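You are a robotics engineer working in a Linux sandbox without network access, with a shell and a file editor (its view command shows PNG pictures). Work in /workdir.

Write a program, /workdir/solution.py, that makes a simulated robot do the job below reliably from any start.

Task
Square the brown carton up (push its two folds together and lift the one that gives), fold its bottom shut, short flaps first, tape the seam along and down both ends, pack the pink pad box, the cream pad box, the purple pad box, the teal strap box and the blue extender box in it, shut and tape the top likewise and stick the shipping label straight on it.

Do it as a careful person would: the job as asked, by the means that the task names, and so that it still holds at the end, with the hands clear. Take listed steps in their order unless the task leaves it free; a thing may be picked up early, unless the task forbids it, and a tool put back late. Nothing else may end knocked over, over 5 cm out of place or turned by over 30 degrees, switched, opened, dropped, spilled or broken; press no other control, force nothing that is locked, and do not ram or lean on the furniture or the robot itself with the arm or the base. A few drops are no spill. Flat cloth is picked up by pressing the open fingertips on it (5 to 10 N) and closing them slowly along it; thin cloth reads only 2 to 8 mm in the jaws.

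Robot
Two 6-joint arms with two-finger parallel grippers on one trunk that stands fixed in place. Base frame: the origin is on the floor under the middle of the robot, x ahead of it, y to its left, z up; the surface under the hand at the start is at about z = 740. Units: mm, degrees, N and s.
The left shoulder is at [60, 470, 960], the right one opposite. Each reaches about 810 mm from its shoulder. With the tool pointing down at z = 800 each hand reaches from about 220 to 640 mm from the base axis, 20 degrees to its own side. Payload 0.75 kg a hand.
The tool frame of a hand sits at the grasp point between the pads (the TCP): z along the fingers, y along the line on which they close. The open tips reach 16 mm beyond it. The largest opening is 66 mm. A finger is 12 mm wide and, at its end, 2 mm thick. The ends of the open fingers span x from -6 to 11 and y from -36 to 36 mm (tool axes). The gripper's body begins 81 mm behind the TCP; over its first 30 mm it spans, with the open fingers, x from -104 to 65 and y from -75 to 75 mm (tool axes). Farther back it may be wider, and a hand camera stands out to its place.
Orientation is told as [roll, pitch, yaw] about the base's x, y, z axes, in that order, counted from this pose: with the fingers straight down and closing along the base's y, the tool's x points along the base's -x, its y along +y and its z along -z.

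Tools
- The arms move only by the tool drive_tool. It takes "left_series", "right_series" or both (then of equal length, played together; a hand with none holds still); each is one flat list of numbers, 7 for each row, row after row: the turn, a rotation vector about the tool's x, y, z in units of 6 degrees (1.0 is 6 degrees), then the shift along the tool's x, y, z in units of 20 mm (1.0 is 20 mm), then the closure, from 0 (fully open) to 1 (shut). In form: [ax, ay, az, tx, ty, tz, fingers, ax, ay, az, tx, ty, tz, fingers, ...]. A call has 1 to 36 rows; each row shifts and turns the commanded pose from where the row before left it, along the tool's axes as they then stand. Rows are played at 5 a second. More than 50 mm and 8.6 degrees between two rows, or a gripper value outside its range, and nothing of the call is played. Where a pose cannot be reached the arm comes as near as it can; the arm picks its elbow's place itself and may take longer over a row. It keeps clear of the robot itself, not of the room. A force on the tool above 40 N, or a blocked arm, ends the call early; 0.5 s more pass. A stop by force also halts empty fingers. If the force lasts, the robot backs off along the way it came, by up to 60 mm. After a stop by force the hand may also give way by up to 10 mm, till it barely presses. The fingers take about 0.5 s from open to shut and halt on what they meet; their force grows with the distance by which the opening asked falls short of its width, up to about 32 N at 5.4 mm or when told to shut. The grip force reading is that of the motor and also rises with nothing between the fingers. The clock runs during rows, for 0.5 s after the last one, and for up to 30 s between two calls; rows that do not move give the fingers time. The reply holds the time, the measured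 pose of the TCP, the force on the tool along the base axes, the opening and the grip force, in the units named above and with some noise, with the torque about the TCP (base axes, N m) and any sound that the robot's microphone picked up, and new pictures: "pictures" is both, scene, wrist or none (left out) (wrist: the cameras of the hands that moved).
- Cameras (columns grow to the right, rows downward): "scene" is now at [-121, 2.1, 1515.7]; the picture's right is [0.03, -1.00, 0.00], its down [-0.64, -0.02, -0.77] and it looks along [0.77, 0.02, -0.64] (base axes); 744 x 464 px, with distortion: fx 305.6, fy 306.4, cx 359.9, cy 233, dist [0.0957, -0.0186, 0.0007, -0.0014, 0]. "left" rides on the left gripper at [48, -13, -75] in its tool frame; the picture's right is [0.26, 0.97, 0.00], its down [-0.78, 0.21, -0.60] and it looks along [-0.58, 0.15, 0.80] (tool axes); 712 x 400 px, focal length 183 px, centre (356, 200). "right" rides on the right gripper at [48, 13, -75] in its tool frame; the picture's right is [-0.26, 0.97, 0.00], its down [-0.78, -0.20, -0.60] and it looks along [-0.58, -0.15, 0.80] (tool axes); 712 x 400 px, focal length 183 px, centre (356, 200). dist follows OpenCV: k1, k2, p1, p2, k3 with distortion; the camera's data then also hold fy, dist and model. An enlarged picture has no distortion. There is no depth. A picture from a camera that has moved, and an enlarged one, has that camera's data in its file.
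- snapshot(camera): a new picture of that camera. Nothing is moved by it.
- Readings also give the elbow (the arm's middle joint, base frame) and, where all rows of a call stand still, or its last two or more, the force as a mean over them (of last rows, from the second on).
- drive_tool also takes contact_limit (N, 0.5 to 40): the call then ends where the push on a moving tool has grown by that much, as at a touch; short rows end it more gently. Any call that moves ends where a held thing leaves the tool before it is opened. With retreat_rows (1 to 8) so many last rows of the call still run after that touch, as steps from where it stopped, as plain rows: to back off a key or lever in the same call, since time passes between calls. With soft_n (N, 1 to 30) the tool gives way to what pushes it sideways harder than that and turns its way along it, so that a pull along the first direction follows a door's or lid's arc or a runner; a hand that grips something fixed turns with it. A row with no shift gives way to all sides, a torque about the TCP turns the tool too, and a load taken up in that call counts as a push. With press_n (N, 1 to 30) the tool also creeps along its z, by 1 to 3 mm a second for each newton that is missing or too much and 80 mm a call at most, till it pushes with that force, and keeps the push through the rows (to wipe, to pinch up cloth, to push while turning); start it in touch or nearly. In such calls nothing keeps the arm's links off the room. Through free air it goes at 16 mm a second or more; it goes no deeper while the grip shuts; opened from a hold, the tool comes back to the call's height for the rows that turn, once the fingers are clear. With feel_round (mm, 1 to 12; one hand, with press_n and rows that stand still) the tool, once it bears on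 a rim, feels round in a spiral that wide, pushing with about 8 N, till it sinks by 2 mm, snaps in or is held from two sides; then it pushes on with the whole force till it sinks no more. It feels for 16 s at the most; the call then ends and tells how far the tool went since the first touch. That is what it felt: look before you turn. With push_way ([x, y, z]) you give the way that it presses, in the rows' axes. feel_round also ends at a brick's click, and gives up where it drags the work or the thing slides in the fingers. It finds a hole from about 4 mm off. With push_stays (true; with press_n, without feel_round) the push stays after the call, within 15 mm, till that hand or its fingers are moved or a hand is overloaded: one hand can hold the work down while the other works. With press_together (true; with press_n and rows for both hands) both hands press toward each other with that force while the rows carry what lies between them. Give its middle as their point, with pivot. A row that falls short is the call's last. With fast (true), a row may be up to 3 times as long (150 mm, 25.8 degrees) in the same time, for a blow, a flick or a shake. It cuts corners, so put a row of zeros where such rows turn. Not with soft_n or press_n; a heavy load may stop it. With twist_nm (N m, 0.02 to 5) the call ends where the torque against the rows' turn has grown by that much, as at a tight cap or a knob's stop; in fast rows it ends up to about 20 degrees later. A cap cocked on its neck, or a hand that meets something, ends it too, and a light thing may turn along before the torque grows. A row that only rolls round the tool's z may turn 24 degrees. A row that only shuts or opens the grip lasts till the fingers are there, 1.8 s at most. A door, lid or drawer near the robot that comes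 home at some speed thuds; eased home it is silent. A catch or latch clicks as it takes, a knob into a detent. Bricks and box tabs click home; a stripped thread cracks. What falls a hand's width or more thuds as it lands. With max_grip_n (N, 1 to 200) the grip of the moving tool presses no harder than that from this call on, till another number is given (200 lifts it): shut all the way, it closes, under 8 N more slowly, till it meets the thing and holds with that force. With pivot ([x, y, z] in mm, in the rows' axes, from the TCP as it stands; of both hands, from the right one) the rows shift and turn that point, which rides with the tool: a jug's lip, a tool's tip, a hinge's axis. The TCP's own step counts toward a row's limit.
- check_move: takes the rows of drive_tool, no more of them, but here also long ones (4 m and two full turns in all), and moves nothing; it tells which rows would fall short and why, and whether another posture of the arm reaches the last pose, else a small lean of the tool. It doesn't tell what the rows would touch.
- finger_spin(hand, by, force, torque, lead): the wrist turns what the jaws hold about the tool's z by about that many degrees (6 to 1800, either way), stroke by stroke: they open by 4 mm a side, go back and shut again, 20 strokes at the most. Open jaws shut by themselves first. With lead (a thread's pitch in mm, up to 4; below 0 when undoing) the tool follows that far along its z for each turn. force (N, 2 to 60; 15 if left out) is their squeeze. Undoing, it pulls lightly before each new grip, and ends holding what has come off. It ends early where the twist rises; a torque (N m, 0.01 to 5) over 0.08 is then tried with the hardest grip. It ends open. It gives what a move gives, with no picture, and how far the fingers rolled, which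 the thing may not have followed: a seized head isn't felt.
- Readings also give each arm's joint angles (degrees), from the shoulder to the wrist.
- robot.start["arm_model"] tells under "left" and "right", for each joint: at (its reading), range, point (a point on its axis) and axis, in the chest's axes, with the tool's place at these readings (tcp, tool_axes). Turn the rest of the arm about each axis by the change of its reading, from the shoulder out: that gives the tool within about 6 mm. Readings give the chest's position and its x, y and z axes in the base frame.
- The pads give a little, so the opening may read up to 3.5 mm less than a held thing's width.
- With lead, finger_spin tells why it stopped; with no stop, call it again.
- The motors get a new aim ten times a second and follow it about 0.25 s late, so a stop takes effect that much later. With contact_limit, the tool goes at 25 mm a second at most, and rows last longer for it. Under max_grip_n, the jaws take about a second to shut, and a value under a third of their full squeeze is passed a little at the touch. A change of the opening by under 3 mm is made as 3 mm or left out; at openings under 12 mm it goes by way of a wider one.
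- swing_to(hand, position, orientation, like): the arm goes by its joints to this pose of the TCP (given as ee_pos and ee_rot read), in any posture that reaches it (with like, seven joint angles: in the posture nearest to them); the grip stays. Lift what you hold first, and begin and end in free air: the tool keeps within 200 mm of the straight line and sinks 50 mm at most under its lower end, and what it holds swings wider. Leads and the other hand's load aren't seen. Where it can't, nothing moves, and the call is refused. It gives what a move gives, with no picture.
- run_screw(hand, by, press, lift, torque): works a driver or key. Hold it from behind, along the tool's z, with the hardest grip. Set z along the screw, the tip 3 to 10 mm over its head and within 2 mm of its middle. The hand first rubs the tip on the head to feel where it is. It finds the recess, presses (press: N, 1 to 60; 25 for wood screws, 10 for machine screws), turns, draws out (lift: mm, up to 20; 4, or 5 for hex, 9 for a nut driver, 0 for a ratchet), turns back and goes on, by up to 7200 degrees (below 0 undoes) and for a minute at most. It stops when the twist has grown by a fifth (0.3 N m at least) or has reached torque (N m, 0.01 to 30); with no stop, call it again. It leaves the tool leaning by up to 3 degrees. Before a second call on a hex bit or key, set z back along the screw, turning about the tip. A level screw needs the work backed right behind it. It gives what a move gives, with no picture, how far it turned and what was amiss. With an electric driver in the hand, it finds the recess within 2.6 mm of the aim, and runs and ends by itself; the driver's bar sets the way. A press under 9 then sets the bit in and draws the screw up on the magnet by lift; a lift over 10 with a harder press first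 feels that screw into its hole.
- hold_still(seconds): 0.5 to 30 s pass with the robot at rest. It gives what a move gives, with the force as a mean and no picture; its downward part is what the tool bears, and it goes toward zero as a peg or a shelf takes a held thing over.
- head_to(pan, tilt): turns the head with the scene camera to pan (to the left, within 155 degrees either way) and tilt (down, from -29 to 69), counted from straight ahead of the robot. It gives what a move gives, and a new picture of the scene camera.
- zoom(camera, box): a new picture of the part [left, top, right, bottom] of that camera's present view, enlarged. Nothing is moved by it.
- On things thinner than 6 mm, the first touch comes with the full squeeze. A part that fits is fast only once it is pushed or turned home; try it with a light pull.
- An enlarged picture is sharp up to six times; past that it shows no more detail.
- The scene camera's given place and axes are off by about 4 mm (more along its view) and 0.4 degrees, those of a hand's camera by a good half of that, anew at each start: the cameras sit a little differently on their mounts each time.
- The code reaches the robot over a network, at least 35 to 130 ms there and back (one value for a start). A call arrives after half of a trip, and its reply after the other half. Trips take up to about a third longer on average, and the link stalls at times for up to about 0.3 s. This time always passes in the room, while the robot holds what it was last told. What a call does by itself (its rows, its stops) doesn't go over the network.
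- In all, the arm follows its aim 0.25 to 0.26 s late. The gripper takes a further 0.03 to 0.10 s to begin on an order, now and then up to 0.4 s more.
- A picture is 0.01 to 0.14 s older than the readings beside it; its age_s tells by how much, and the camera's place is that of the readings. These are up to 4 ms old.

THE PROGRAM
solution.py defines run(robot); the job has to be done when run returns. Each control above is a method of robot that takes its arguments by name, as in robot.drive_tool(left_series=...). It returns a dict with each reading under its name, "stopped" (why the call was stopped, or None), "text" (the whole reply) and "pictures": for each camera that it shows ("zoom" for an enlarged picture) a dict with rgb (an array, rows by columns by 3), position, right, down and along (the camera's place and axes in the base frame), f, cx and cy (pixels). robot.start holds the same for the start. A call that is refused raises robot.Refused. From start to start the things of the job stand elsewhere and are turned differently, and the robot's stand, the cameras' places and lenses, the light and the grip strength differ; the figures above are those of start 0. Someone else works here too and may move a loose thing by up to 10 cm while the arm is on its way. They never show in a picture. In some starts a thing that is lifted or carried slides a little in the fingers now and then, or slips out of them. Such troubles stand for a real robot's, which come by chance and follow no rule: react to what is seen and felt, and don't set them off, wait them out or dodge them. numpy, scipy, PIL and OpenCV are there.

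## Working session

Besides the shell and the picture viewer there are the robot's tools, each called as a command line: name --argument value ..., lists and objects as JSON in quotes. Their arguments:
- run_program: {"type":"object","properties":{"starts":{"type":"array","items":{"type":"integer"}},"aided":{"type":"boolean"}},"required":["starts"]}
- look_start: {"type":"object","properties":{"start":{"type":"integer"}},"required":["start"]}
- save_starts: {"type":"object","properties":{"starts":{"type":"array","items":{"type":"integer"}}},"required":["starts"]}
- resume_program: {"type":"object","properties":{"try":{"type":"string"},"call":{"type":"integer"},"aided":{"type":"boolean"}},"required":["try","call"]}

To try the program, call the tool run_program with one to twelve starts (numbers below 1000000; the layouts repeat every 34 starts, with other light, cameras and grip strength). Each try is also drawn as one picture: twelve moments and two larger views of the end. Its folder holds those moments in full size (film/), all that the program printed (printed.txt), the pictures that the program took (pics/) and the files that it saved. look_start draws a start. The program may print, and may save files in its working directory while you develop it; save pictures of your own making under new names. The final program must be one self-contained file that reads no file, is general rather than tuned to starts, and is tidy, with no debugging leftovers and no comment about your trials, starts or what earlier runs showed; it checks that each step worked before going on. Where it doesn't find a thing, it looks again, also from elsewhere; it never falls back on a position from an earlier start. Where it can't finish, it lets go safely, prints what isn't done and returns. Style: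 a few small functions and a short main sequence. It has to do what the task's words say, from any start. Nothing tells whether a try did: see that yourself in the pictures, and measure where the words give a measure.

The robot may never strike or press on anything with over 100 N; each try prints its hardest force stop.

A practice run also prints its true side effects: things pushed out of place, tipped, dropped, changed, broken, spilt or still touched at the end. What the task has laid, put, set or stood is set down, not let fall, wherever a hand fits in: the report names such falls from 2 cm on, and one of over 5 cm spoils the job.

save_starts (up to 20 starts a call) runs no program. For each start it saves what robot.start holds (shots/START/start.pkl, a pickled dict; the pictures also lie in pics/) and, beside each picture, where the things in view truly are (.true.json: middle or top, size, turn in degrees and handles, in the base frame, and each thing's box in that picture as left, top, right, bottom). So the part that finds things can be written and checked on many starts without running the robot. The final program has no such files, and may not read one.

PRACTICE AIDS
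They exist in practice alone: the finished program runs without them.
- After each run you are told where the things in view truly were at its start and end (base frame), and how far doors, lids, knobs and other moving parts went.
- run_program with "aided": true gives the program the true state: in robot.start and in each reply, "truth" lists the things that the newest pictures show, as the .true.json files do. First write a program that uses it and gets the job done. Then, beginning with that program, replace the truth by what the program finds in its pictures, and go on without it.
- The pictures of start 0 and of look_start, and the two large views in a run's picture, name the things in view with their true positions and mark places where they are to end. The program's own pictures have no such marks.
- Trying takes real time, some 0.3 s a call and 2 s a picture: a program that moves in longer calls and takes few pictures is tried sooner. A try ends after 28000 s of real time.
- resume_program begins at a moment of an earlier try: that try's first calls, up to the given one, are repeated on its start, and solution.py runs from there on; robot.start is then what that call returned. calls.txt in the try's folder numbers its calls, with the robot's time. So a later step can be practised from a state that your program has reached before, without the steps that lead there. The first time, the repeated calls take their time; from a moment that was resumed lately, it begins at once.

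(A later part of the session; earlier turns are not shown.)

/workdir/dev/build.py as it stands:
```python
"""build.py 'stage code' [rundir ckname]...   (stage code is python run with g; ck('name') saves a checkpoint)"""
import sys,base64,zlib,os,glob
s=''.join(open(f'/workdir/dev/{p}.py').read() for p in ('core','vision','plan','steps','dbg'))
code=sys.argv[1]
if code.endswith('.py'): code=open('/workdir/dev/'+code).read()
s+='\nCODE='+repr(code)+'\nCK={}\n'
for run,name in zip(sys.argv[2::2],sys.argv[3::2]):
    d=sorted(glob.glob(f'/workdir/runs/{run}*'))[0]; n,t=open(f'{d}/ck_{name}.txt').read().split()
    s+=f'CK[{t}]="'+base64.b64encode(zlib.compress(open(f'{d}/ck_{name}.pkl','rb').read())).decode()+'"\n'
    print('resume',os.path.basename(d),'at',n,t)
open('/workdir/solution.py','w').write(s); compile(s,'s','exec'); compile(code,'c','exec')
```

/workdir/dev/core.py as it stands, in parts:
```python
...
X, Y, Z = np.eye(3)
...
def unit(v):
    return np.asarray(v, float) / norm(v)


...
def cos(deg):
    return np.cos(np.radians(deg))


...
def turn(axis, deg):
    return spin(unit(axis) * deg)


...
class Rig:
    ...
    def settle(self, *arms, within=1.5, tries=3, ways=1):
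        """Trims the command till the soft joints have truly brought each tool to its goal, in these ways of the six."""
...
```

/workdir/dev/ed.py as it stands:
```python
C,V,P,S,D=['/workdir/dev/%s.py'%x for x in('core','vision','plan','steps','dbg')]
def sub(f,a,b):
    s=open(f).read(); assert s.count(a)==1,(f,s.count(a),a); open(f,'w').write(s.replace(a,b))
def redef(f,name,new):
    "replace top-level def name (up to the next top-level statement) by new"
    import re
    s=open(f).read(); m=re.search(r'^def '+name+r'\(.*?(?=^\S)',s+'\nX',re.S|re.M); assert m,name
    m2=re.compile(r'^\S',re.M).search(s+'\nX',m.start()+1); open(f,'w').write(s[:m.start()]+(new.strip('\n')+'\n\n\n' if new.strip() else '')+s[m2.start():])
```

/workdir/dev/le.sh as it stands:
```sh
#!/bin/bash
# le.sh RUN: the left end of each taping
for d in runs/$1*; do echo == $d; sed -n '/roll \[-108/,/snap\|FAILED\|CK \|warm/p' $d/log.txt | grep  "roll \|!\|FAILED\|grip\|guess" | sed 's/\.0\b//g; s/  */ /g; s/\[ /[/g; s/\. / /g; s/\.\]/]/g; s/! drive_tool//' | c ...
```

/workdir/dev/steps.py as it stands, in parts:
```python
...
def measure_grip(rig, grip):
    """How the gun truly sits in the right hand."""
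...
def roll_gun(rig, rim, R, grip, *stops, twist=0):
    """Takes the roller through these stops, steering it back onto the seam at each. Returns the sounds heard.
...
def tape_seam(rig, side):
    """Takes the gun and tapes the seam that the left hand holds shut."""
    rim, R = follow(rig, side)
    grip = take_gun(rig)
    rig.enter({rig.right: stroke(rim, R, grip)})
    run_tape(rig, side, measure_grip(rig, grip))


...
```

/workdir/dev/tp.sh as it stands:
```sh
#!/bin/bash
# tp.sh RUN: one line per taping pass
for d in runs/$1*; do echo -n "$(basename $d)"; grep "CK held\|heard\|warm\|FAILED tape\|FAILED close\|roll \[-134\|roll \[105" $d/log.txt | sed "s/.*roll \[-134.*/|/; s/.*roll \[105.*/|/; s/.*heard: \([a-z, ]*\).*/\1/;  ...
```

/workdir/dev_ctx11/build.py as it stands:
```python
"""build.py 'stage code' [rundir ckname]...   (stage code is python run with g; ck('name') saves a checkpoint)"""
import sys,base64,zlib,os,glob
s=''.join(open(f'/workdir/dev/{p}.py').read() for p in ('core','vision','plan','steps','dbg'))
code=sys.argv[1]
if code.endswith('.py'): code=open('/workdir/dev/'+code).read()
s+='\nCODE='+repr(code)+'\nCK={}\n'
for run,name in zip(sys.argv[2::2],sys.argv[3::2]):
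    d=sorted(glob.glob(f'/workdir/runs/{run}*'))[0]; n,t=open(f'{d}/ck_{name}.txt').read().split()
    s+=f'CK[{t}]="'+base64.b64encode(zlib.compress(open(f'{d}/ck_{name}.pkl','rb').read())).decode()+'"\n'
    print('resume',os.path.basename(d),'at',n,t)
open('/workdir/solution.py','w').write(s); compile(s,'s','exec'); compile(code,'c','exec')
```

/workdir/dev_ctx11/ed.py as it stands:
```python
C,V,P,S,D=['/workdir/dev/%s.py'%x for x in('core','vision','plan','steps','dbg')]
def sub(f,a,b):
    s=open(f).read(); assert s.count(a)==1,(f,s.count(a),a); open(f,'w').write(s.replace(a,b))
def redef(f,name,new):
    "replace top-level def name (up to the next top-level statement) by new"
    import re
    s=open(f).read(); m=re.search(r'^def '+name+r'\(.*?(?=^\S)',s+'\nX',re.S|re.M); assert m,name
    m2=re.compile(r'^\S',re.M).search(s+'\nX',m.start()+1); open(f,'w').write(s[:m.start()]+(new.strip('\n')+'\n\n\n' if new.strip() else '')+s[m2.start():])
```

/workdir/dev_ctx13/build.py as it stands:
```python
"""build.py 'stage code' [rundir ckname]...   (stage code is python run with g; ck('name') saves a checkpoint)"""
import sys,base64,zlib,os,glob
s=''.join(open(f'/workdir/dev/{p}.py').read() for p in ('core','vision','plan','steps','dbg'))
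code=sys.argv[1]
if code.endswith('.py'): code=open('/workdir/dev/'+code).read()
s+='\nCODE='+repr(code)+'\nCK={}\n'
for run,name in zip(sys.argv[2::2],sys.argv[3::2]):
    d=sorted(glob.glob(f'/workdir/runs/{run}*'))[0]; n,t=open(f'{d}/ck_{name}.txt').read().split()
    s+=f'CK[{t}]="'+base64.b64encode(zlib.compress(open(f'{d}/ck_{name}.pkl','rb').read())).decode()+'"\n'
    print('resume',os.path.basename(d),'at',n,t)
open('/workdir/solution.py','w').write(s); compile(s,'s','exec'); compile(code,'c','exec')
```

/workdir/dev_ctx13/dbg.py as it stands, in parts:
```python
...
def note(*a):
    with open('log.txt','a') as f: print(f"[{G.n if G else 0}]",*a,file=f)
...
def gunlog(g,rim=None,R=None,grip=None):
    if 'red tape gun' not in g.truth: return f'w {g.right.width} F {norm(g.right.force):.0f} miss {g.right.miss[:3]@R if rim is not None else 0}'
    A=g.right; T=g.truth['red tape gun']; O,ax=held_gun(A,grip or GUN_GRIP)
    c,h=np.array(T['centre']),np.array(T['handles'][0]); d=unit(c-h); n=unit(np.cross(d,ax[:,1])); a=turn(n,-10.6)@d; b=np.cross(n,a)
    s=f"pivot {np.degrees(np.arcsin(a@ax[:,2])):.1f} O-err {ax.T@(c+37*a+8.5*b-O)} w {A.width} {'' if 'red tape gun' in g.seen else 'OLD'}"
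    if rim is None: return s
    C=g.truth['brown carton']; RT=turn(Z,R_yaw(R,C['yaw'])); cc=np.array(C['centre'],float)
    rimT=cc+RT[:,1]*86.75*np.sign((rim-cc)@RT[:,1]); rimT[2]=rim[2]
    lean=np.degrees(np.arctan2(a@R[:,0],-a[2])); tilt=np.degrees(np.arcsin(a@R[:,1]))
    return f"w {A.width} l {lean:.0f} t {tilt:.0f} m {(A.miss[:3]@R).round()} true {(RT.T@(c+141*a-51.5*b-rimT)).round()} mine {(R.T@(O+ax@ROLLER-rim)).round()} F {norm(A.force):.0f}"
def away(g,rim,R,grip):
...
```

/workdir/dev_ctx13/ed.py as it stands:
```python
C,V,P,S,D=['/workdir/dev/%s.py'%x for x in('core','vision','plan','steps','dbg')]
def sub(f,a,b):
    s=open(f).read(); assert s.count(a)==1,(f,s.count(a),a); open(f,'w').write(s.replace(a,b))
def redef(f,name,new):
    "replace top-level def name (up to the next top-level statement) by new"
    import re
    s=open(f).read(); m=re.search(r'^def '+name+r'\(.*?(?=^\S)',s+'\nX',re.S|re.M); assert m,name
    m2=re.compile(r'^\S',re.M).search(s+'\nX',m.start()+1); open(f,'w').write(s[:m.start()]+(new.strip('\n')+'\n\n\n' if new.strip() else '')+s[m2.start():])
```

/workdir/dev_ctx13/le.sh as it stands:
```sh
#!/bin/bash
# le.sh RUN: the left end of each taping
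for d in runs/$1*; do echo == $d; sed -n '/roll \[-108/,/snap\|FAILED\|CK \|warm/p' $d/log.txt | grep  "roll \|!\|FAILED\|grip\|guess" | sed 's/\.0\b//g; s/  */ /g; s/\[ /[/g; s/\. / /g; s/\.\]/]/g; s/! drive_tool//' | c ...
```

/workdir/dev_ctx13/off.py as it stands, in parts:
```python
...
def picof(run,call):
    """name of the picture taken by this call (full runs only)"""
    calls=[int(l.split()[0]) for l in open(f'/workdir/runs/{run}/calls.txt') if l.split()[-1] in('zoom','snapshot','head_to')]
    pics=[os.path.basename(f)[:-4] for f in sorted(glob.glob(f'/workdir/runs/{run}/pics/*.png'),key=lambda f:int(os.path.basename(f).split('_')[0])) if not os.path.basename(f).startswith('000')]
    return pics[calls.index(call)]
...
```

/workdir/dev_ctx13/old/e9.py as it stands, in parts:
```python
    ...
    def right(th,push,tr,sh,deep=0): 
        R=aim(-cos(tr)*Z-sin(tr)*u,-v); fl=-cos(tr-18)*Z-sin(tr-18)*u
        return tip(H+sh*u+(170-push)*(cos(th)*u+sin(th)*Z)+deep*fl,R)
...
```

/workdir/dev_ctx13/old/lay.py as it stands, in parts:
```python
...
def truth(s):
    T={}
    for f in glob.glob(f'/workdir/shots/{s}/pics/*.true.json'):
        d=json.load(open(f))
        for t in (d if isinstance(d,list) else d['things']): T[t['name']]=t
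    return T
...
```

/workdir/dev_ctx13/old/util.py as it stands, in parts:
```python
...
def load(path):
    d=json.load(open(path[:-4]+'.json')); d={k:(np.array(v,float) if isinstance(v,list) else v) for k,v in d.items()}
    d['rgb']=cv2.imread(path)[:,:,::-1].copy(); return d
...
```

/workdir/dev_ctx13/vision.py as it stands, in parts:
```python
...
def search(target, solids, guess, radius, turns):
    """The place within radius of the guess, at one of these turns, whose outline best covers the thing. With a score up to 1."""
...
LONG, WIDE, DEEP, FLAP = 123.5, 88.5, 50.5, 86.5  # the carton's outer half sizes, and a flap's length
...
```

resume_program --try "094_start49" --call 680 --aided true

```text
start 49: the program ran to its end; ended at 1087 s after 91 calls; force stops 0; side effects: order carton front top is still touched; order gun is still touched; picture: runs/095_start49/film.png
truly, at the start (base frame, mm): pink pad box middle [365.0, 66.0, 767.0], turned -178.0 degrees; brown carton inside top [411.0, -207.0, 828.0], turned -94.0 degrees; cream pad box middle [510.0, 65.0, 767.0], turned 177.0 degrees; purple pad box middle [320.0, 152.0, 767.0], turned 180.0 degrees; teal strap box middle [443.0, 152.0, 764.0], turned -177.0 degrees; blue extender box middle [555.0, 151.0, 764.0], turned 176.0 degrees; shipping label middle [708.0, -387.0, 815.0], turned -114.0 degrees; goods board middle [435.0, 109.0, 744.0], turned 90.0 degrees; brown carton left wall middle [458.0, -175.0, 749.0], turned to 2.0 degrees (shut 90.0, open 0.0); brown carton front bottom flap middle [362.0, -203.0, 742.0], turned to 0.0 degrees (shut 90.0, open 0.0); brown carton back wall middle [443.0, -379.0, 752.0], turned to 178.0 degrees (shut 90.0, open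 0.0); brown carton left bottom flap middle [368.0, -168.0, 749.0], turned to 0.0 degrees (shut 90.0, open 0.0); brown carton back bottom flap middle [349.0, -372.0, 752.0], turned to 0.0 degrees (shut 90.0, open 0.0); brown carton front top flap middle [549.0, -217.0, 742.0], turned to 0.0 degrees (shut 90.0, open 0.0); brown carton left top flap middle [548.0, -182.0, 749.0], turned to 0.0 degrees (shut 90.0, open 0.0); brown carton back top flap middle [536.0, -387.0, 752.0], turned to 0.0 degrees (shut 90.0, open 0.0)
truly, at the end (base frame, mm): pink pad box middle [386.0, -333.0, 766.0], turned -167.0 degrees; brown carton inside top [357.0, -256.0, 748.0], turned -76.0 degrees; cream pad box middle [372.0, -261.0, 763.0], turned -168.0 degrees; purple pad box middle [362.0, -192.0, 766.0], turned -168.0 degrees; teal strap box middle [376.0, -289.0, 800.0], turned -168.0 degrees; blue extender box middle [363.0, -228.0, 800.0], turned -168.0 degrees; shipping label middle [708.0, -387.0, 815.0], turned -114.0 degrees; red tape gun middle [399.0, -410.0, 1097.0], turned -68.0 degrees; brown carton left top flap middle [337.0, -177.0, 839.0], turned to 90.0 degrees (shut 90.0, open 0.0); brown carton left wall middle [327.0, -135.0, 792.0], turned to 91.9 degrees (shut 90.0, open 0.0); brown carton front top flap middle [400.0, -246.0, 843.0], turned to 90.3 degrees (shut 90.0, open 0.0); brown carton left bottom flap middle [336.0, -178.0, 745.0], turned to 89.7 degrees (shut 90.0, open 0.0); brown carton front bottom flap middle [400.0, -246.0, 742.0], turned to 90.0 degrees (shut 90.0, open 0.0); brown carton back top flap middle [314.0, -261.0, 843.0], turned to 90.0 degrees (shut 90.0, open 0.0); brown carton back bottom flap middle [314.0, -261.0, 742.0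], turned to 90.0 degrees (shut 90.0, open 0.0); brown carton right top flap middle [377.0, -329.0, 839.0], turned to 90.0 degrees (shut 90.0, open 0.0)
truly, parts that move: brown carton left wall turns from 90 (shut) to 0 (open) degrees: 2 at the start, 2 to 135 on the way, 91.9 at the end; brown carton front bottom flap turns from 90 (shut) to 0 (open) degrees: 0 at the start, 0 to 90.3 on the way, 90 at the end; brown carton back wall turns from 90 (shut) to 0 (open) degrees: 178 at the start, 45 to 178 on the way, 88.1 at the end; brown carton left bottom flap turns from 90 (shut) to 0 (open) degrees: 0 at the start, 0 to 97.5 on the way, 89.7 at the end; brown carton back bottom flap turns from 90 (shut) to 0 (open) degrees: 0 at the start, 0 to 90.3 on the way, 90 at the end; brown carton front top flap turns from 90 (shut) to 0 (open) degrees: 0 at the start, -2 to 90.3 on the way, 90.3 at the end; brown carton left top flap turns from 90 (shut) to 0 (open) degrees: 0 at the start, -0.2 to 97 on the way, 90 at the end; brown carton back top flap turns from 90 (shut) to 0 (open) degrees: 0 at the start, -1.3 to 90.3 on the way, 90 at the end
```

resume_program --try "094_start36" --call 271 --aided true

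```text
start 36: the program ran to its end; ended at 524 s after 102 calls; force stops 1, the hardest at 42 N; side effects: order carton back bottom is still touched; order gun is still touched; picture: runs/096_start36/film.png
truly, at the start (base frame, mm): brown carton middle [398.0, -154.0, 742.0], turned -100.0 degrees; pink pad box middle [493.0, 170.0, 767.0], turned 2.0 degrees; brown carton inside top [354.0, -146.0, 828.0], turned -100.0 degrees; cream pad box middle [348.0, 169.0, 767.0], turned -3.0 degrees; purple pad box middle [538.0, 84.0, 767.0], turned 0.0 degrees; teal strap box middle [415.0, 83.0, 764.0], turned 3.0 degrees; blue extender box middle [303.0, 83.0, 764.0], turned -4.0 degrees; shipping label middle [582.0, -370.0, 815.0], turned -97.0 degrees; brown carton left wall middle [405.0, -119.0, 749.0], turned to 2.0 degrees (shut 90.0, open 0.0); brown carton back wall middle [368.0, -321.0, 752.0], turned to 178.0 degrees (shut 90.0, open 0.0); brown carton front bottom flap middle [306.0, -137.0, 742.0], turned to 0.0 degrees (shut 90.0, open 0.0); brown carton left bottom flap middle [316.0, -103.0, 749.0], turned to 0.0 degrees (shut 90.0, open 0.0); brown carton back bottom flap middle [276.0, -304.0, 752.0], turned to 0.0 degrees (shut 90.0, open 0.0); brown carton front top flap middle [491.0, -171.0, 742.0], turned to 0.0 degrees (shut 90.0, open 0.0); goods board middle [423.0, 126.0, 744.0], turned -90.0 degrees; brown carton left top flap middle [493.0, -135.0, 749.0], turned to 0.0 degrees (shut 90.0, open 0.0)
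truly, at the end (base frame, mm): brown carton middle [266.0, -243.0, 876.0], turned -82.0 degrees; pink pad box middle [493.0, 170.0, 767.0], turned 2.0 degrees; brown carton inside top [351.0, -231.0, 921.0], turned -82.0 degrees; cream pad box middle [348.0, 169.0, 767.0], turned -3.0 degrees; purple pad box middle [538.0, 84.0, 767.0], turned 0.0 degrees; teal strap box middle [415.0, 83.0, 764.0], turned 3.0 degrees; blue extender box middle [302.0, 85.0, 764.0], turned -2.0 degrees; shipping label middle [582.0, -370.0, 815.0], turned -97.0 degrees; red tape gun middle [371.0, -387.0, 1177.0], turned -91.0 degrees; brown carton left bottom flap middle [341.0, -151.0, 923.0], turned to 90.0 degrees (shut 90.0, open 0.0); brown carton left wall middle [334.0, -109.0, 876.0], turned to 90.8 degrees (shut 90.0, open 0.0); brown carton back bottom flap middle [394.0, -222.0, 927.0], turned to 90.3 degrees (shut 90.0, open 0.0); brown carton back wall middle [437.0, -215.0, 876.0], turned to 89.2 degrees (shut 90.0, open 0.0); brown carton front bottom flap middle [308.0, -237.0, 927.0], turned to 90.2 degrees (shut 90.0, open 0.0); brown carton left top flap middle [334.0, -109.0, 786.0], turned to 0.0 degrees (shut 90.0, open 0.0); brown carton back top flap middle [437.0, -215.0, 783.0], turned to 0.4 degrees (shut 90.0, open 0.0)
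truly, parts that move: brown carton left wall turns from 90 (shut) to 0 (open) degrees: 2 at the start, 2 to 135 on the way, 90.8 at the end; brown carton back wall turns from 90 (shut) to 0 (open) degrees: 178 at the start, 45 to 178 on the way, 89.2 at the end; brown carton front bottom flap turns from 90 (shut) to 0 (open) degrees: 0 at the start, -0.1 to 90.3 on the way, 90.2 at the end; brown carton left bottom flap turns from 90 (shut) to 0 (open) degrees: 0 at the start, 0 to 97.1 on the way, 90 at the end; brown carton back bottom flap turns from 90 (shut) to 0 (open) degrees: 0 at the start, 0 to 90.3 on the way, 90.3 at the end; brown carton front top flap turns from 90 (shut) to 0 (open) degrees: 0 at the start, -1.9 to 4 on the way, 3.8 at the end; brown carton left top flap turns from 90 (shut) to 0 (open) degrees: 0 at the start, 0 to 0 on the way, 0 at the end; brown carton back top flap turns from 90 (shut) to 0 (open) degrees: 0 at the start, -2.9 to 3.1 on the way, 0.4 at the end
```

```bash
cd /workdir; dev/le.sh 095 | cut -c1-100; dev/le.sh 096 | cut -c1-100;  grep "CK left" runs/09[56]*/log.txt | cut -c1-60
```

```text
== runs/095_start49
[744] roll [-108 -2 12] w 22.3 l 12 t 0 m [-1 -0 -17] true [-117 -1 12] mine [-106 1 15] F 13
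== runs/096_start36
[347] roll [-108 -2 12] w 22.2 l 12 t -1 m [-5 -0 -18] true [-108 -2 13] mine [-102 -1 16] F 13
runs/095_start49/log.txt:[744] CK left t=1047.2 C [442.0, -2
runs/096_start36/log.txt:[347] CK left t=484.6 C [263.0, -24
```

```bash
cd /workdir && sed -i 's/snap\\|FAILED\\|CK \\|warm/snap\\|FAILED\\|CK [^l]\\|warm/' dev/le.sh; dev/le.sh 095 | cut -c1-100; dev/le.sh 096 | cut -c1-100; grep "FAILED\|stopp" runs/096*/log.txt | cut -c1-200; ls -la --time-style=full-iso runs/095*/solution.py runs/095*/film.png runs/096*/solution.py runs/096*/film.png | cut -c30-120
```

```text
== runs/095_start49
[744] roll [-108 -2 12] w 22.3 l 12 t 0 m [-1 -0 -17] true [-117 -1 12] mine [-106 1 15] F 13
[745] roll [-134 14 25] w 22 l 21 t -5 m [0 2 4] true [-156 -19 6] mine [-135 -4 10] F 18
[746] roll [-144 2 46] w 22 l 41 t 6 m [-1 -0 5] true [-164 -13 -17] mine [-145 -0 -4] F 20
[748] grip [-1.4 -0.3 -0.9 -3.2 0.9 -1.9] 0.50 pivot 0.2 O-err [-2.3 -4.3 5.5] w 22 
[749] roll [-142 -2 47] w 22 l 46 t 9 m [2 1 0] true [-157 -2 -8] mine [-145 -0 -3] F 20
[750] roll [-124 -4 51] w 22.2 l 49 t 7 m [2 -2 -1] true [-140 -3 -11] mine [-127 3 -4] F 3
[751] roll [-124 -4 51] w 22.6 l 49 t 6 m [1 -1 -0] true [-140 -7 -13] mine [-123 1 -3] F 8
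[752] roll [-124 -4 51] w 22.9 l 49 t 5 m [2 1 2] true [-141 -13 -14] mine [-120 -3 -1] F 20
[753] roll [-124 -4 51] w 23.4 l 49 t 5 m [3 1 3] true [-140 -15 -15] mine [-117 -6 1] F 10
[754] roll [-124 -4 51] w 23.6 l 49 t 4 m [3 -0 1] true [-141 -19 -14] mine [-114 -6 6] F 10
[755] roll [-124 -4 51] w 24 l 49 t 3 m [4 -1 -1] true [-143 -21 -13] mine [-113 -7 10] F 14
[756] roll [-124 -4 51] w 24.4 l 49 t 3 m [4 -1 -1] true [-143 -22 -13] mine [-110 -8 13] F 13
[757] roll [-124 -4 51] w 25.2 l 49 t 1 m [4 1 2] true [-142 -29 -17] mine [-105 -10 15] F 20
[758] roll [-124 -4 51] w 25.7 l 49 t 1 m [4 1 1] true [-142 -30 -15] mine [-103 -11 20] F 11
[759] roll [-124 -4 51] w 26.3 l 50 t 1 m [5 0 0] true [-141 -31 -14] mine [-100 -12 24] F 13
[760] roll [-124 -4 51] w 26.8 l 50 t 0 m [5 0 -0] true [-142 -34 -14] mine [-98 -13 28] F 15
[761] roll [-124 -18 51] w 26.6 l 42 t 0 m [0 -2 1] true [-155 -28 -43] mine [-107 -8 -5] F 3
[762] roll [-124 -26 51] w 26.5 l 43 t 1 m [0 0 0] true [-154 -28 -49] mine [-107 -7 -11] F 3
[763] roll [-124 -28 51] w 26.5 l 45 t 1 m [0 -0 0] true [-149 -28 -48] mine [-103 -8 -9] F 3
[764] roll [-124 -22 51] w 26.5 l 47 t 0 m [-0 1 6] true [-143 -31 -43] mine [-98 -10 -3] F 11
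[765] roll [-124 -28 51] w 26.5 l 48 t 0 m [2 1 -1] true [-142 -33 -41] mine [-99 -10 -1] F 12
[766] roll [-120 -34 48] w 25.9 l 35 t 2 m [-0 -1 7] true [-163 -21 -69] mine [-117 -2 -40] F 22
[767] roll [-120 -34 42] w 25.4 l 30 t 1 m [0 0 6] true [-163 -24 -63] mine [-118 -1 -39] F 21
[768] roll [-120 -34 34] w 24.5 l 24 t -2 m [1 0 5] true [-159 -21 -54] mine [-118 -0 -39] F 21
[769]  ['heard: snap']
== runs/096_start36
[347] roll [-108 -2 12] w 22.2 l 12 t -1 m [-5 -0 -18] true [-108 -2 13] mine [-102 -1 16] F 13
[348] roll [-134 14 25] w 21.9 l 23 t -3 m [1 1 5] true [-147 -16 5] mine [-136 -4 9] F 24
[349] roll [-144 2 46] w 21.9 l 44 t 8 m [0 -1 5] true [-155 -10 -13] mine [-147 1 -5] F 29
[351] grip [-1.6 1.1 -1.4 -1.3 -1.4 -0.9] 0.40 pivot -0.5 O-err [-2.6 -5.8 1.5] w 21.9 
[352] roll [-142 -2 47] w 21.9 l 47 t 10 m [1 1 0] true [-148 -0 -5] mine [-143 -0 -2] F 4
[353] roll [-124 -4 51] w 22.3 l 48 t 9 m [3 1 4] true [-140 -3 -17] mine [-127 1 -8] F 16
[354] roll [-124 -4 51] w 22.6 l 48 t 8 m [2 1 3] true [-139 -7 -17] mine [-124 -0 -5] F 25
[355] roll [-124 -4 51] w 22.9 l 49 t 6 m [3 1 1] true [-138 -13 -15] mine [-121 -4 -1] F 24
[356] roll [-124 -4 51] w 23.3 l 48 t 5 m [3 0 1] true [-138 -16 -15] mine [-118 -5 2] F 16
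[357] roll [-124 -4 51] w 23.7 l 48 t 4 m [3 -0 2] true [-139 -19 -17] mine [-115 -5 5] F 20
[358] roll [-124 -4 51] w 24.4 l 48 t 3 m [3 -0 2] true [-140 -24 -19] mine [-110 -7 9] F 16
[359] roll [-124 -4 51] w 24.8 l 47 t 2 m [2 -0 0] true [-140 -28 -19] mine [-105 -9 14] F 24
[360] roll [-124 -4 51] w 25.1 l 47 t 3 m [3 -0 3] true [-140 -27 -22] mine [-103 -9 15] F 24
[361] roll [-124 -4 51] w 25.6 l 47 t 2 m [3 -0 5] true [-140 -28 -24] mine [-101 -9 16] F 31
[362] roll [-124 -4 51] w 26.2 l 48 t 2 m [3 0 6] true [-138 -31 -23] mine [-98 -11 19] F 16
[363] roll [-124 -4 51] w 26.7 l 48 t 1 m [4 0 3] true [-139 -33 -21] mine [-97 -11 24] F 13
[364] roll [-124 -18 51] w 25.2 l 43 t 2 m [1 -1 1] true [-149 -29 -42] mine [-108 -8 -5] F 4
[365] roll [-124 -26 51] w 25.2 l 44 t 2 m [-1 -1 2] true [-145 -27 -49] mine [-105 -7 -11] F 6
[366] roll [-124 -28 51] w 25.2 l 46 t 2 m [0 0 0] true [-142 -27 -48] mine [-103 -8 -10] F 4
[367] roll [-124 -22 51] w 25.2 l 47 t 2 m [3 2 3] true [-141 -30 -42] mine [-103 -9 -3] F 11
[368] roll [-124 -28 51] w 25.4 l 47 t 3 m [3 2 0] true [-140 -29 -44] mine [-102 -9 -4] F 1
[369] roll [-120 -34 48] w 24.5 l 36 t 4 m [1 -2 7] true [-158 -19 -70] mine [-118 -2 -39] F 26
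[370] roll [-120 -34 42] w 24.5 l 30 t 3 m [1 -1 7] true [-161 -19 -65] mine [-118 -1 -39] F 25
[371]  ['heard: snap']
068 1970-01-01 00:00:00.000000000 +0000 runs/095_start49/film.png
368 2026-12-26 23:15:45.584277044 +0000 runs/095_start49/solution.py
448 1970-01-01 00:00:00.000000000 +0000 runs/096_start36/film.png
368 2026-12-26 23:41:04.643736905 +0000 runs/096_start36/solution.py
```

```bash
cd /workdir && cat > /tmp/a1.py <<'EOF'
import re,glob,numpy as np
for d in sorted(glob.glob('runs/094*')):
    L=open(d+'/log.txt').read().split('\n'); on=False; rip=False; rows=[]; n=0; side=''
    for l in L:
        if 'CK held' in l: side=l.split()[2][5:]
        if 'roll [-134' in l: on=True; rows=[]; rip=False; continue
        if not on: continue
        if 'heard' in l and 'rip' in l: rip=True
        m=re.search(r'roll \[(.*?)\] w ([\d.]+) l (\S+) t (\S+) m \[(.*?)\] true \[(.*?)\] mine \[(.*?)\] F (\d+)',l)
        if m:
            at=np.array(m[1].split(),float); t=np.array(m[6].split(),float)
            rows.append((at,float(m[2]),m[3],m[4],t,rip))
            if rip or len(rows)>=6:
                r=rows[-1]; p=rows[-2]; w0=rows[0][1]
                if '+' not in side: print(d[-2:],side.ljust(6),'RIP' if rip else '---',len(rows)-2,f"dw {r[1]-w0:.1f} l {r[2]} t {r[3]} {r[4]} | before dw {p[1]-w0:.1f} l {p[2]} {p[4]} w0 {w0}")
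                on=False
EOF
python3 /tmp/a1.py; grep -h "gripper_force" runs/094_start49/printed.txt | head -2
```

```text
35 bottom RIP 3 dw 0.4 l 47 t 8 [-140.   -8.  -16.] | before dw 0.0 l 47 [-141.   -5.  -15.] w0 21.8
36 bottom --- 4 dw 0.0 l 47 t 11 [-140.    1.  -17.] | before dw 0.0 l 47 [-140.    1.  -17.] w0 21.9
37 bottom RIP 1 dw 0.0 l 47 t 10 [-142.   -9.  -15.] | before dw 0.0 l 48 [-146.  -10.   -2.] w0 21.8
37 top    RIP 4 dw 0.3 l 48 t 9 [-142.   -3.  -15.] | before dw 0.3 l 48 [-141.    1.  -13.] w0 21.8
41 bottom RIP 3 dw 0.3 l 47 t 9 [-141.   -6.  -17.] | before dw 0.3 l 47 [-140.   -3.  -16.] w0 21.8
41 top    RIP 4 dw 0.3 l 48 t 8 [-140.   -2.  -10.] | before dw 0.3 l 48 [-137.   -4.   -6.] w0 21.8
44 bottom RIP 3 dw 0.3 l 47 t 9 [-141.   -1.  -16.] | before dw 0.0 l 47 [-141.   -1.  -15.] w0 21.9
44 top    RIP 4 dw 0.3 l 47 t 7 [-140.   -3.  -16.] | before dw 0.3 l 47 [-140.    1.  -13.] w0 21.9
49 bottom RIP 3 dw 0.7 l 46 t 7 [-144.  -14.  -13.] | before dw 0.4 l 47 [-142.  -11.  -10.] w0 21.9
49 top    --- 4 dw 0.8 l 48 t 7 [-140.   -7.  -17.] | before dw 0.3 l 49 [-139.   -5.  -13.] w0 22.0
50 bottom RIP 3 dw 0.8 l 47 t 7 [-140.  -12.  -12.] | before dw 0.8 l 46 [-141.  -12.  -14.] w0 21.8
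50 top    RIP 2 dw 0.0 l 48 t 8 [-140.   -3.  -15.] | before dw 0.0 l 49 [-139.   -1.  -17.] w0 21.8
55 bottom --- 4 dw 1.0 l 46 t 6 [-140.   -8.  -15.] | before dw 0.6 l 47 [-139.   -3.  -12.] w0 21.9
55 top    --- 4 dw 0.4 l 48 t 7 [-140.   -2.  -14.] | before dw 0.2 l 49 [-141.   -0.  -10.] w0 21.9
62 bottom RIP 4 dw 0.9 l 46 t 7 [-139.   -7.  -21.] | before dw 0.6 l 46 [-140.   -8.  -21.] w0 21.7
62 top    RIP 1 dw 1.6 l 37 t 5 [-139.  -16.  -23.] | before dw 1.3 l 37 [-141.  -21.  -20.] w0 22.9
65 bottom --- 4 dw 0.3 l 47 t 13 [-139.    2.  -33.] | before dw 0.0 l 47 [-139.    5.  -30.] w0 22.0
66 bottom RIP 3 dw 0.2 l 48 t 9 [-138.   -3.  -14.] | before dw 0.2 l 48 [-137.   -4.  -14.] w0 21.8
66 top    RIP 4 dw 0.2 l 48 t 9 [-138.    1.  -16.] | before dw 0.2 l 48 [-138.    1.  -14.] w0 21.8
67 bottom RIP 3 dw 0.4 l 47 t 9 [-141.   -3.  -16.] | before dw 0.4 l 47 [-142.   -2.  -18.] w0 21.8
67 top    --- 4 dw 0.0 l 49 t 8 [-140.   -2.  -16.] | before dw 0.0 l 49 [-140.   -1.  -14.] w0 21.8
```

```bash
cd /workdir && dev/tp.sh 094 3 | cut -c1-110; dev/tp.sh 095;  dev/tp.sh 096
```

```text
094_start35
   [192]bottom:rr|rrrrrrrrr|rrS s=1.05 l=1.11 r=1.0
094_start36
   [271]bottom:r|S, rrrrrrrrr|S s=0.46 l=0.51 r=0.55 F(the tape does )
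   [421]bottom+:rrr|rrrrrrrr|S s=1.14 l=0.5 r=1.1 F(the tape does )

094_start37
   [185]bottom:r|rrrrrrrrr|rrS s=1.05 l=1.08 r=1.2
   [803]top:rr|rrrrrrrrr|rrS s=1.06 l=1.07 r=0.99
094_start41
   [176]bottom:rr|rrrrrrrrr|rrS s=1.11 l=0.96 r=1.23
   [692]top:rr|rrrrrrrrr|rrS s=1.0 l=0.93 r=1.01
094_start44
   [187]bottom:r|rrrrrrrrr|rrS s=1.04 l=1.0 r=1.14
   [727]top:rr|rrrrrrrrrr|rrrS s=1.01 l=0.96 r=1.1
094_start49
   [201]bottom:rr|rrrrrrrrrr|rrrS s=1.1 l=1.04 r=1.17
   [680]top:rr|rrrrrrrrr|S s=1.03 l=0.49 r=1.21 F(the tape does )

094_start50
   [191]bottom:rr|rrrrrrrrr|rrrS s=1.19 l=1.26 r=1.06
   [769]top:rr|rrrrrrrrrr|rrrS s=1.16 l=1.24 r=1.6
094_start55
   [181]bottom:rr|rrrrrrrrr|S s=1.09 l=0.48 r=1.26 F(the tape does )
   [339]bottom+:rr|rrrrrrrrr|rrS s=1.09 l=1.02 r=1.17

094_start62
   [232]bottom:rr|rrrrrrrrr|rrS s=1.08 l=1.13 r=1.02 F(a move was cut)
   [803]top:rrr|rrrrrrrrr|SrS F(a move was cut) F(the tape gun w) F(the tape gun w) F(tape_seam did )

094_start65
   [190]bottom:rr|rrrrrrrrrrr|S s=1.13 l=0.48 r=1.04 F(the tape does )
   [349]bottom+:rr|rrrrrrrrrrr|S F(the tape gun i)thud

094_start66
   [191]bottom:rr|rrrrrrrrr|rrS s=1.14 l=1.08 r=1.21
   [708]top:rr|rrrrrrrrr|rrrS F(a move was cut)

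094_start67
   [244]bottom:rr|rrrrrrrrr|rrS s=1.07 l=0.9 r=1.13
   [801]top:rr|rrrrrrrrr|rS s=1.0 l=0.9 r=1.04
095_start49rr|rrrrrrrrr|S
096_start36rr|rrrrrrrrr|S
```

```bash
cd /workdir && grep -n "warm left" runs/094_start49/log.txt runs/094_start55/log.txt runs/094_start36/log.txt | head -12 | cut -c1-100; cat dev/off.py | cut -c1-200; ls runs/094_start49/pics | sed -n '1,6p'; ls runs/094_start49/pics | grep -c png
```

```text
runs/094_start49/log.txt:165:[315]   warm left ['1.04' '1.07' '0.51']
runs/094_start49/log.txt:404:[797]   warm left ['0.49' '0.52' '0.52']
runs/094_start49/log.txt:506:[946]   warm left ['0.49' '0.52' '0.51']
runs/094_start49/log.txt:607:[1098]   warm left ['0.49' '0.52' '0.52']
runs/094_start49/log.txt:709:[1247]   warm left ['0.5' '0.52' '0.51']
runs/094_start49/log.txt:811:[1400]   warm left ['0.49' '0.52' '0.52']
runs/094_start55/log.txt:167:[310]   warm left ['0.48' '0.51' '0.5']
runs/094_start55/log.txt:257:[457]   warm left ['1.02' '1.09' '0.52']
runs/094_start55/log.txt:494:[950]   warm left ['0.49' '0.52' '0.49']
runs/094_start55/log.txt:593:[1108]   warm left ['0.5' '0.54' '0.51']
runs/094_start55/log.txt:695:[1271]   warm left ['0.5' '0.53' '0.5']
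runs/094_start55/log.txt:794:[1425]   warm left ['0.49' '0.54' '0.51']
"""offline helpers: exec(open('/workdir/dev/off.py').read())"""
import os,pickle,json,glob
for p in ('core','vision','plan'): exec(open(f'/workdir/dev/{p}.py').read())
np.set_printoptions(precision=1,suppress=True,linewidth=200)
note=print
class Fake:
    def __init__(s,n): s.start=pickle.load(open(f'/workdir/shots/{n}/start.pkl','rb'))
def startview(n,cam='scene'):
    r=Fake(n); g=Rig(r); return g,View(g,cam,r.start['pictures'][cam])
LAY=json.load(open('/workdir/dev/layouts.json')); LAY=[LAY[str(i)] for i in range(34)]
exec(open('/workdir/dev/clear.py').read())
class FakeRig:
    def __init__(s,n): s.edge=json.load(open('/workdir/dev/lay2.json'))[n]['edge']; s.places={k:np.array(v,float) for k,v in json.load(open('/workdir/dev/lay2.json'))[n]['places'].items()}

def state(g): return ''
def loadview(run,pic,ck='cal',ckrun=None):
    d=pickle.load(open(f'/workdir/runs/{ckrun or run}/ck_{ck}.pkl','rb'))[0]
    g=Rig(Fake(0)); g.scene_errors=d['scene_errors']; g.white=d['white']; g.places=d['places']; g.edge=d['edge']
    j=json.load(open(f'/workdir/runs/{run}/pics/{pic}.json')); j['rgb']=cv2.imread(f'/workdir/runs/{run}/pics/{pic}.png')[:,:,::-1].copy()
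    return g,j
def draw(view,solids,name='/workdir/view/a.png'):
    im=np.ascontiguousarray(view.rgb[:,:,::-1]); im=cv2.resize(im,None,fx=2,fy=2); b,n=outline(view,solids)
    for p in view.project(b@np.vstack(solids)): cv2.circle(im,tuple(int(c) for c in np.round((p+.5)*2-.5)),1,(0,255,0),-1)
    cv2.imwrite(name,im)
def drawfit(view,name,place,out,solids=None):
    t=Target(view,SHAPES[name][0]); S=placed(solids or SHAPES[name][1],*place); im=np.ascontiguousarray(view.rgb[:,:,::-1])
    im[t.layers[...,1]>.5]=im[t.layers[...,1]>.5]//2+(60,0,60)
    b,n=outline(view,S)
    for p in view.project(b@np.vstack(S)): cv2.circle(im,tuple(int(c) for c in np.round(p)),2,(0,0,255),-1)
    b,n,seen,k=find_edges(t,S,4); m=((view.project(b@np.vstack(S))-seen)*n).sum(1)
    for p,e in zip(view.project(b@np.vstack(S)),m): cv2.circle(im,tuple(int(c) for c in np.round(p)),2,(0,255,0) if abs(e)<2.5 else (0,255,255),-1)
    cv2.imwrite(out,im)
def loadck(run,ck,pic):
    d,st=pickle.load(open(f'/workdir/runs/{run}/ck_{ck}.pkl','rb')); g,j=loadview(run,pic,ck)
    for h in HANDS: g.arms[h].__dict__.update(d['_arms'][h])
    g.truth=d['truth']; return g,View(g,'scene',j),st
def overlay(t,S,out,scale=1.6,reach=4):
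    view=t.view; im=np.ascontiguousarray(view.rgb[:,:,::-1]); im=cv2.resize(im,None,fx=scale,fy=scale); at=lambda p:tuple(int(c) for c in np.round((p+.5)*scale-.5))
    b,n=outline(view,S)
    for p in view.project(b@np.vstack(S)): cv2.circle(im,at(p),1,(255,0,0),-1)
    b,n,seen,k=find_edges(t,S,reach); m=((view.project(b@np.vstack(S))-seen)*n).sum(1)
    for p,e in zip(view.project(b@np.vstack(S)),m): cv2.circle(im,at(p),2,(0,255,0) if abs(e)<2.5 else (0,255,255),-1)
    cv2.imwrite(out,im)
def held_gun(arm, grip):
    p, R = arm.pose
    return p - R @ grip[1].T @ grip[0], R @ grip[1].T
def picof(run,call):
    """name of the picture taken by this call (full runs only)"""
    calls=[int(l.split()[0]) for l in open(f'/workdir/runs/{run}/calls.txt') if l.split()[-1] in('zoom','snapshot','head_to')]
    pics=[os.path.basename(f)[:-4] for f in sorted(glob.glob(f'/workdir/runs/{run}/pics/*.png'),key=lambda f:int(os.path.basename(f).split('_')[0])) if not os.path.basename(f).startswith('000')]
    return pics[calls.index(call)]
def ckcall(run,ck): return int(open(f'/workdir/runs/{run}/ck_{ck}.txt').read().split()[0])
000_left.json
000_left.png
000_right.json
000_right.png
000_scene.json
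000_scene.png
254
```

```bash
cd /workdir && cat > /tmp/a2.py <<'EOF'
exec(open('/workdir/dev/off.py').read())
ims=[]
for run,c in (('094_start49',315),('094_start49',797),('094_start49',1400),('094_start55',310),('094_start55',457),('094_start55',950)):
    im=cv2.imread(f'runs/{run}/pics/{picof(run,c)}.png'); ims.append(cv2.resize(im[170:400,200:560],None,fx=1.2,fy=1.2))
cv2.imwrite('view/a.png',np.vstack([np.hstack(ims[:3]),np.hstack(ims[3:])]))
EOF
python3 /tmp/a2.py
```

```text
(no output)
```

View /workdir/view/a.png

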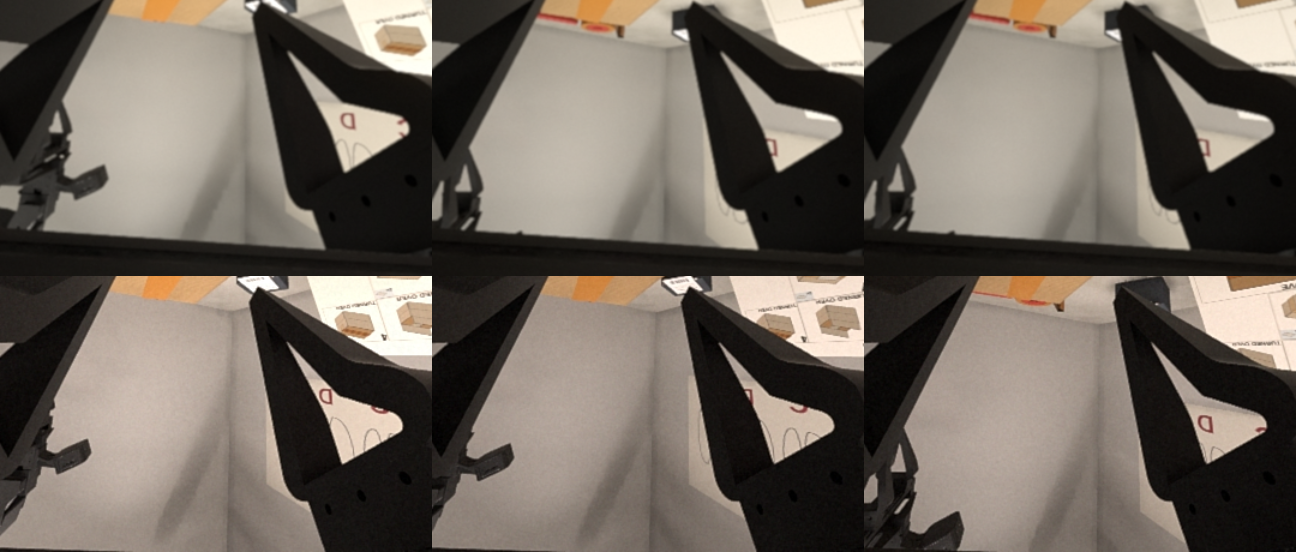

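```bash
cd /workdir && sed -i 's/im\[170:400,200:560\],None,fx=1.2,fy=1.2/im[20:200,220:480],None,fx=1.6,fy=1.6/' /tmp/a2.py && python3 /tmp/a2.py
```

```text
(no output)
```

View /workdir/view/a.png

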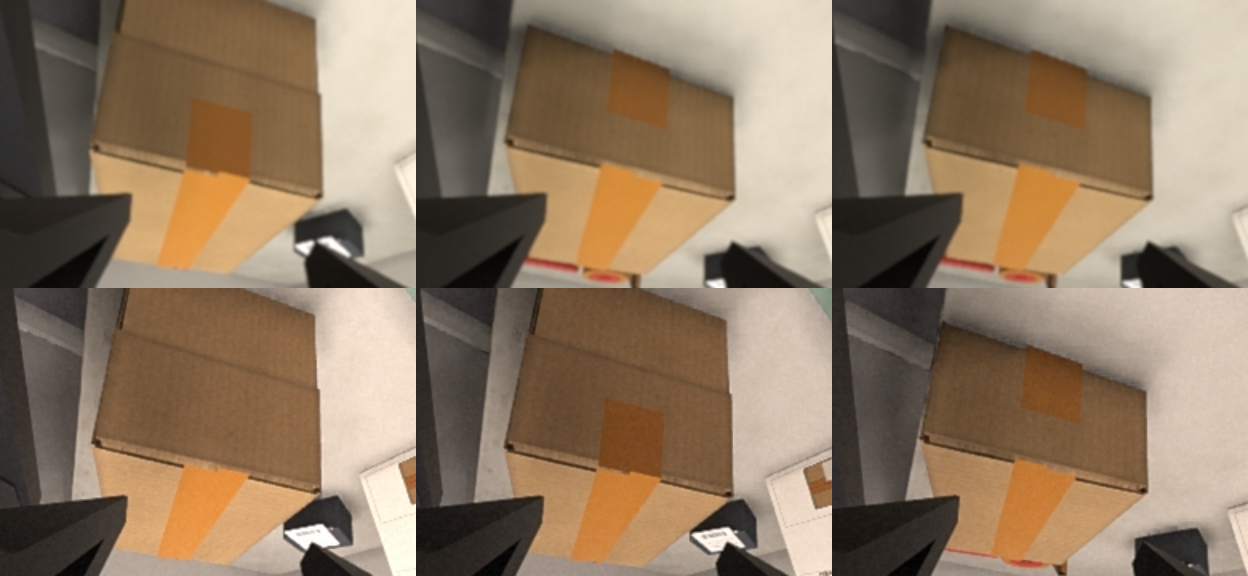

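```bash
cd /workdir && python3 - <<'EOF'
import pickle
d,st=pickle.load(open('runs/095_start49/ck_left.pkl','rb')); print(d['truth']['red tape gun'])
d,st=pickle.load(open('runs/095_start49/ck_taped.pkl','rb')); print(d['truth']['red tape gun'])
d,st=pickle.load(open('runs/094_start49/ck_survey.pkl','rb')); print(d['truth']['red tape gun'])
EOF
```

```text
{'name': 'red tape gun', 'centre': [333.0, -164.0, 1005.0], 'size': [307.0, 125.0, 58.0], 'yaw': -77.0, 'tilt': 89, 'foot_top_z': [842.0, 1168.0], 'handles': [[324.0, -129.0, 1093.0]]}
{'name': 'red tape gun', 'centre': [399.0, -410.0, 1097.0], 'size': [307.0, 125.0, 58.0], 'yaw': -68.0, 'tilt': 92, 'foot_top_z': [931.0, 1263.0], 'handles': [[385.0, -369.0, 1182.0]]}
{'name': 'red tape gun', 'centre': [460.0, -596.0, 769.0], 'size': [307.0, 125.0, 58.0], 'yaw': 7.0, 'tilt': 0, 'foot_top_z': [740.0, 798.0], 'handles': [[369.0, -624.0, 769.0]]}
```

```bash
cd /workdir && cat > /tmp/p2.py <<'EOF'
exec(open('dev/ed.py').read())
sub(D,'''    return f"w {A.width} l {lean:.0f} t {tilt:.0f} m''','''    u=unit(Z-(Z@d)*d); v=np.cross(d,u); k=np.clip(cos(T['tilt'])/u[2],-1,1); zz=max((k*u+s_*np.sqrt(1-k*k)*v for s_ in(1,-1)),key=lambda z:z@ax[:,2]); axis=np.degrees(np.arcsin(RT.T@zz))[::2].round()
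    return f"w {A.width} l {lean:.0f} t {tilt:.0f} ax {axis} m''')
EOF
python3 /tmp/p2.py; cat > dev/e41.py <<'EOF'
side='top' if g.truth['brown carton']['centre'][2]<830 else 'bottom'
def tape_left_end(rig, rim, R, grip):
    global TIPPED
    rig.right.trim = np.zeros(6)
    roll_gun(rig, rim, R, grip, (-LONG - 10, 14, 25), (-LONG - 20, 2, 46))
    with suppress(Failed):
        rig.settle(rig.right, within=3)
    grip = grip[0], turn(Y, 3) @ grip[1]
    with suppress(Failed):
        grip = measure_grip(rig, grip)
    roll = partial(roll_gun, rig, rim + 2 * R[:, 1], R, grip)
    for height in (-4,-24):
      for TIPPED,lean in ((14,50),(14,56),(7,50),(0,50),(0,56),(7,45)):
        note('VARIANT !',TIPPED,lean,height)
        roll((-LONG - 18, height, lean-3))
        if any("rip" in roll((press-LONG,height,lean+press/3.5)) for press in (0,4)): break
tape_seam(g,side)
EOF
python3 dev/build.py e41.py 094_start49 held_top 094_start36 held_bottom
```

```text
resume 094_start49 at 680 974.9
resume 094_start36 at 271 393.9
```

resume_program --try "094_start36" --call 271 --aided true

```text
start 36: the program ran to its end; ended at 536 s after 111 calls; force stops 0; side effects: order carton back bottom is still touched; order gun is still touched; picture: runs/097_start36/film.png
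truly, at the start (base frame, mm): brown carton middle [398.0, -154.0, 742.0], turned -100.0 degrees; pink pad box middle [493.0, 170.0, 767.0], turned 2.0 degrees; brown carton inside top [354.0, -146.0, 828.0], turned -100.0 degrees; cream pad box middle [348.0, 169.0, 767.0], turned -3.0 degrees; purple pad box middle [538.0, 84.0, 767.0], turned 0.0 degrees; teal strap box middle [415.0, 83.0, 764.0], turned 3.0 degrees; blue extender box middle [303.0, 83.0, 764.0], turned -4.0 degrees; shipping label middle [582.0, -370.0, 815.0], turned -97.0 degrees; brown carton left wall middle [405.0, -119.0, 749.0], turned to 2.0 degrees (shut 90.0, open 0.0); brown carton back wall middle [368.0, -321.0, 752.0], turned to 178.0 degrees (shut 90.0, open 0.0); brown carton front bottom flap middle [306.0, -137.0, 742.0], turned to 0.0 degrees (shut 90.0, open 0.0); brown carton left bottom flap middle [316.0, -103.0, 749.0], turned to 0.0 degrees (shut 90.0, open 0.0); brown carton back bottom flap middle [276.0, -304.0, 752.0], turned to 0.0 degrees (shut 90.0, open 0.0); brown carton front top flap middle [491.0, -171.0, 742.0], turned to 0.0 degrees (shut 90.0, open 0.0); goods board middle [423.0, 126.0, 744.0], turned -90.0 degrees; brown carton left top flap middle [493.0, -135.0, 749.0], turned to 0.0 degrees (shut 90.0, open 0.0)
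truly, at the end (base frame, mm): brown carton middle [266.0, -243.0, 876.0], turned -82.0 degrees; pink pad box middle [493.0, 170.0, 767.0], turned 2.0 degrees; brown carton inside top [352.0, -230.0, 921.0], turned -82.0 degrees; cream pad box middle [348.0, 169.0, 767.0], turned -3.0 degrees; purple pad box middle [538.0, 84.0, 767.0], turned 0.0 degrees; teal strap box middle [415.0, 83.0, 764.0], turned 3.0 degrees; blue extender box middle [302.0, 85.0, 764.0], turned -2.0 degrees; shipping label middle [582.0, -370.0, 815.0], turned -97.0 degrees; red tape gun middle [301.0, -41.0, 1023.0], turned -79.0 degrees; brown carton left bottom flap middle [341.0, -151.0, 923.0], turned to 90.0 degrees (shut 90.0, open 0.0); brown carton left wall middle [334.0, -109.0, 876.0], turned to 90.8 degrees (shut 90.0, open 0.0); brown carton back bottom flap middle [395.0, -222.0, 927.0], turned to 90.3 degrees (shut 90.0, open 0.0); brown carton back wall middle [438.0, -215.0, 876.0], turned to 89.2 degrees (shut 90.0, open 0.0); brown carton front bottom flap middle [309.0, -237.0, 927.0], turned to 90.1 degrees (shut 90.0, open 0.0); brown carton left top flap middle [334.0, -109.0, 786.0], turned to 0.0 degrees (shut 90.0, open 0.0); brown carton right bottom flap middle [363.0, -307.0, 923.0], turned to 90.0 degrees (shut 90.0, open 0.0)
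truly, parts that move: brown carton left wall turns from 90 (shut) to 0 (open) degrees: 2 at the start, 2 to 90.8 on the way, 90.8 at the end; brown carton back wall turns from 90 (shut) to 0 (open) degrees: 178 at the start, 89.2 to 178 on the way, 89.2 at the end; brown carton front bottom flap turns from 90 (shut) to 0 (open) degrees: 0 at the start, 0 to 90.3 on the way, 90.1 at the end; brown carton left bottom flap turns from 90 (shut) to 0 (open) degrees: 0 at the start, 0 to 90 on the way, 90 at the end; brown carton back bottom flap turns from 90 (shut) to 0 (open) degrees: 0 at the start, 0 to 90.3 on the way, 90.3 at the end; brown carton front top flap turns from 90 (shut) to 0 (open) degrees: 0 at the start, 0 to 3.9 on the way, 3.8 at the end; brown carton left top flap turns from 90 (shut) to 0 (open) degrees: 0 at the start, 0 to 0 on the way, 0 at the end; brown carton right bottom flap turns from 90 (shut) to 0 (open) degrees: 90 at the start, 90 to 90 on the way, 90 at the end
```

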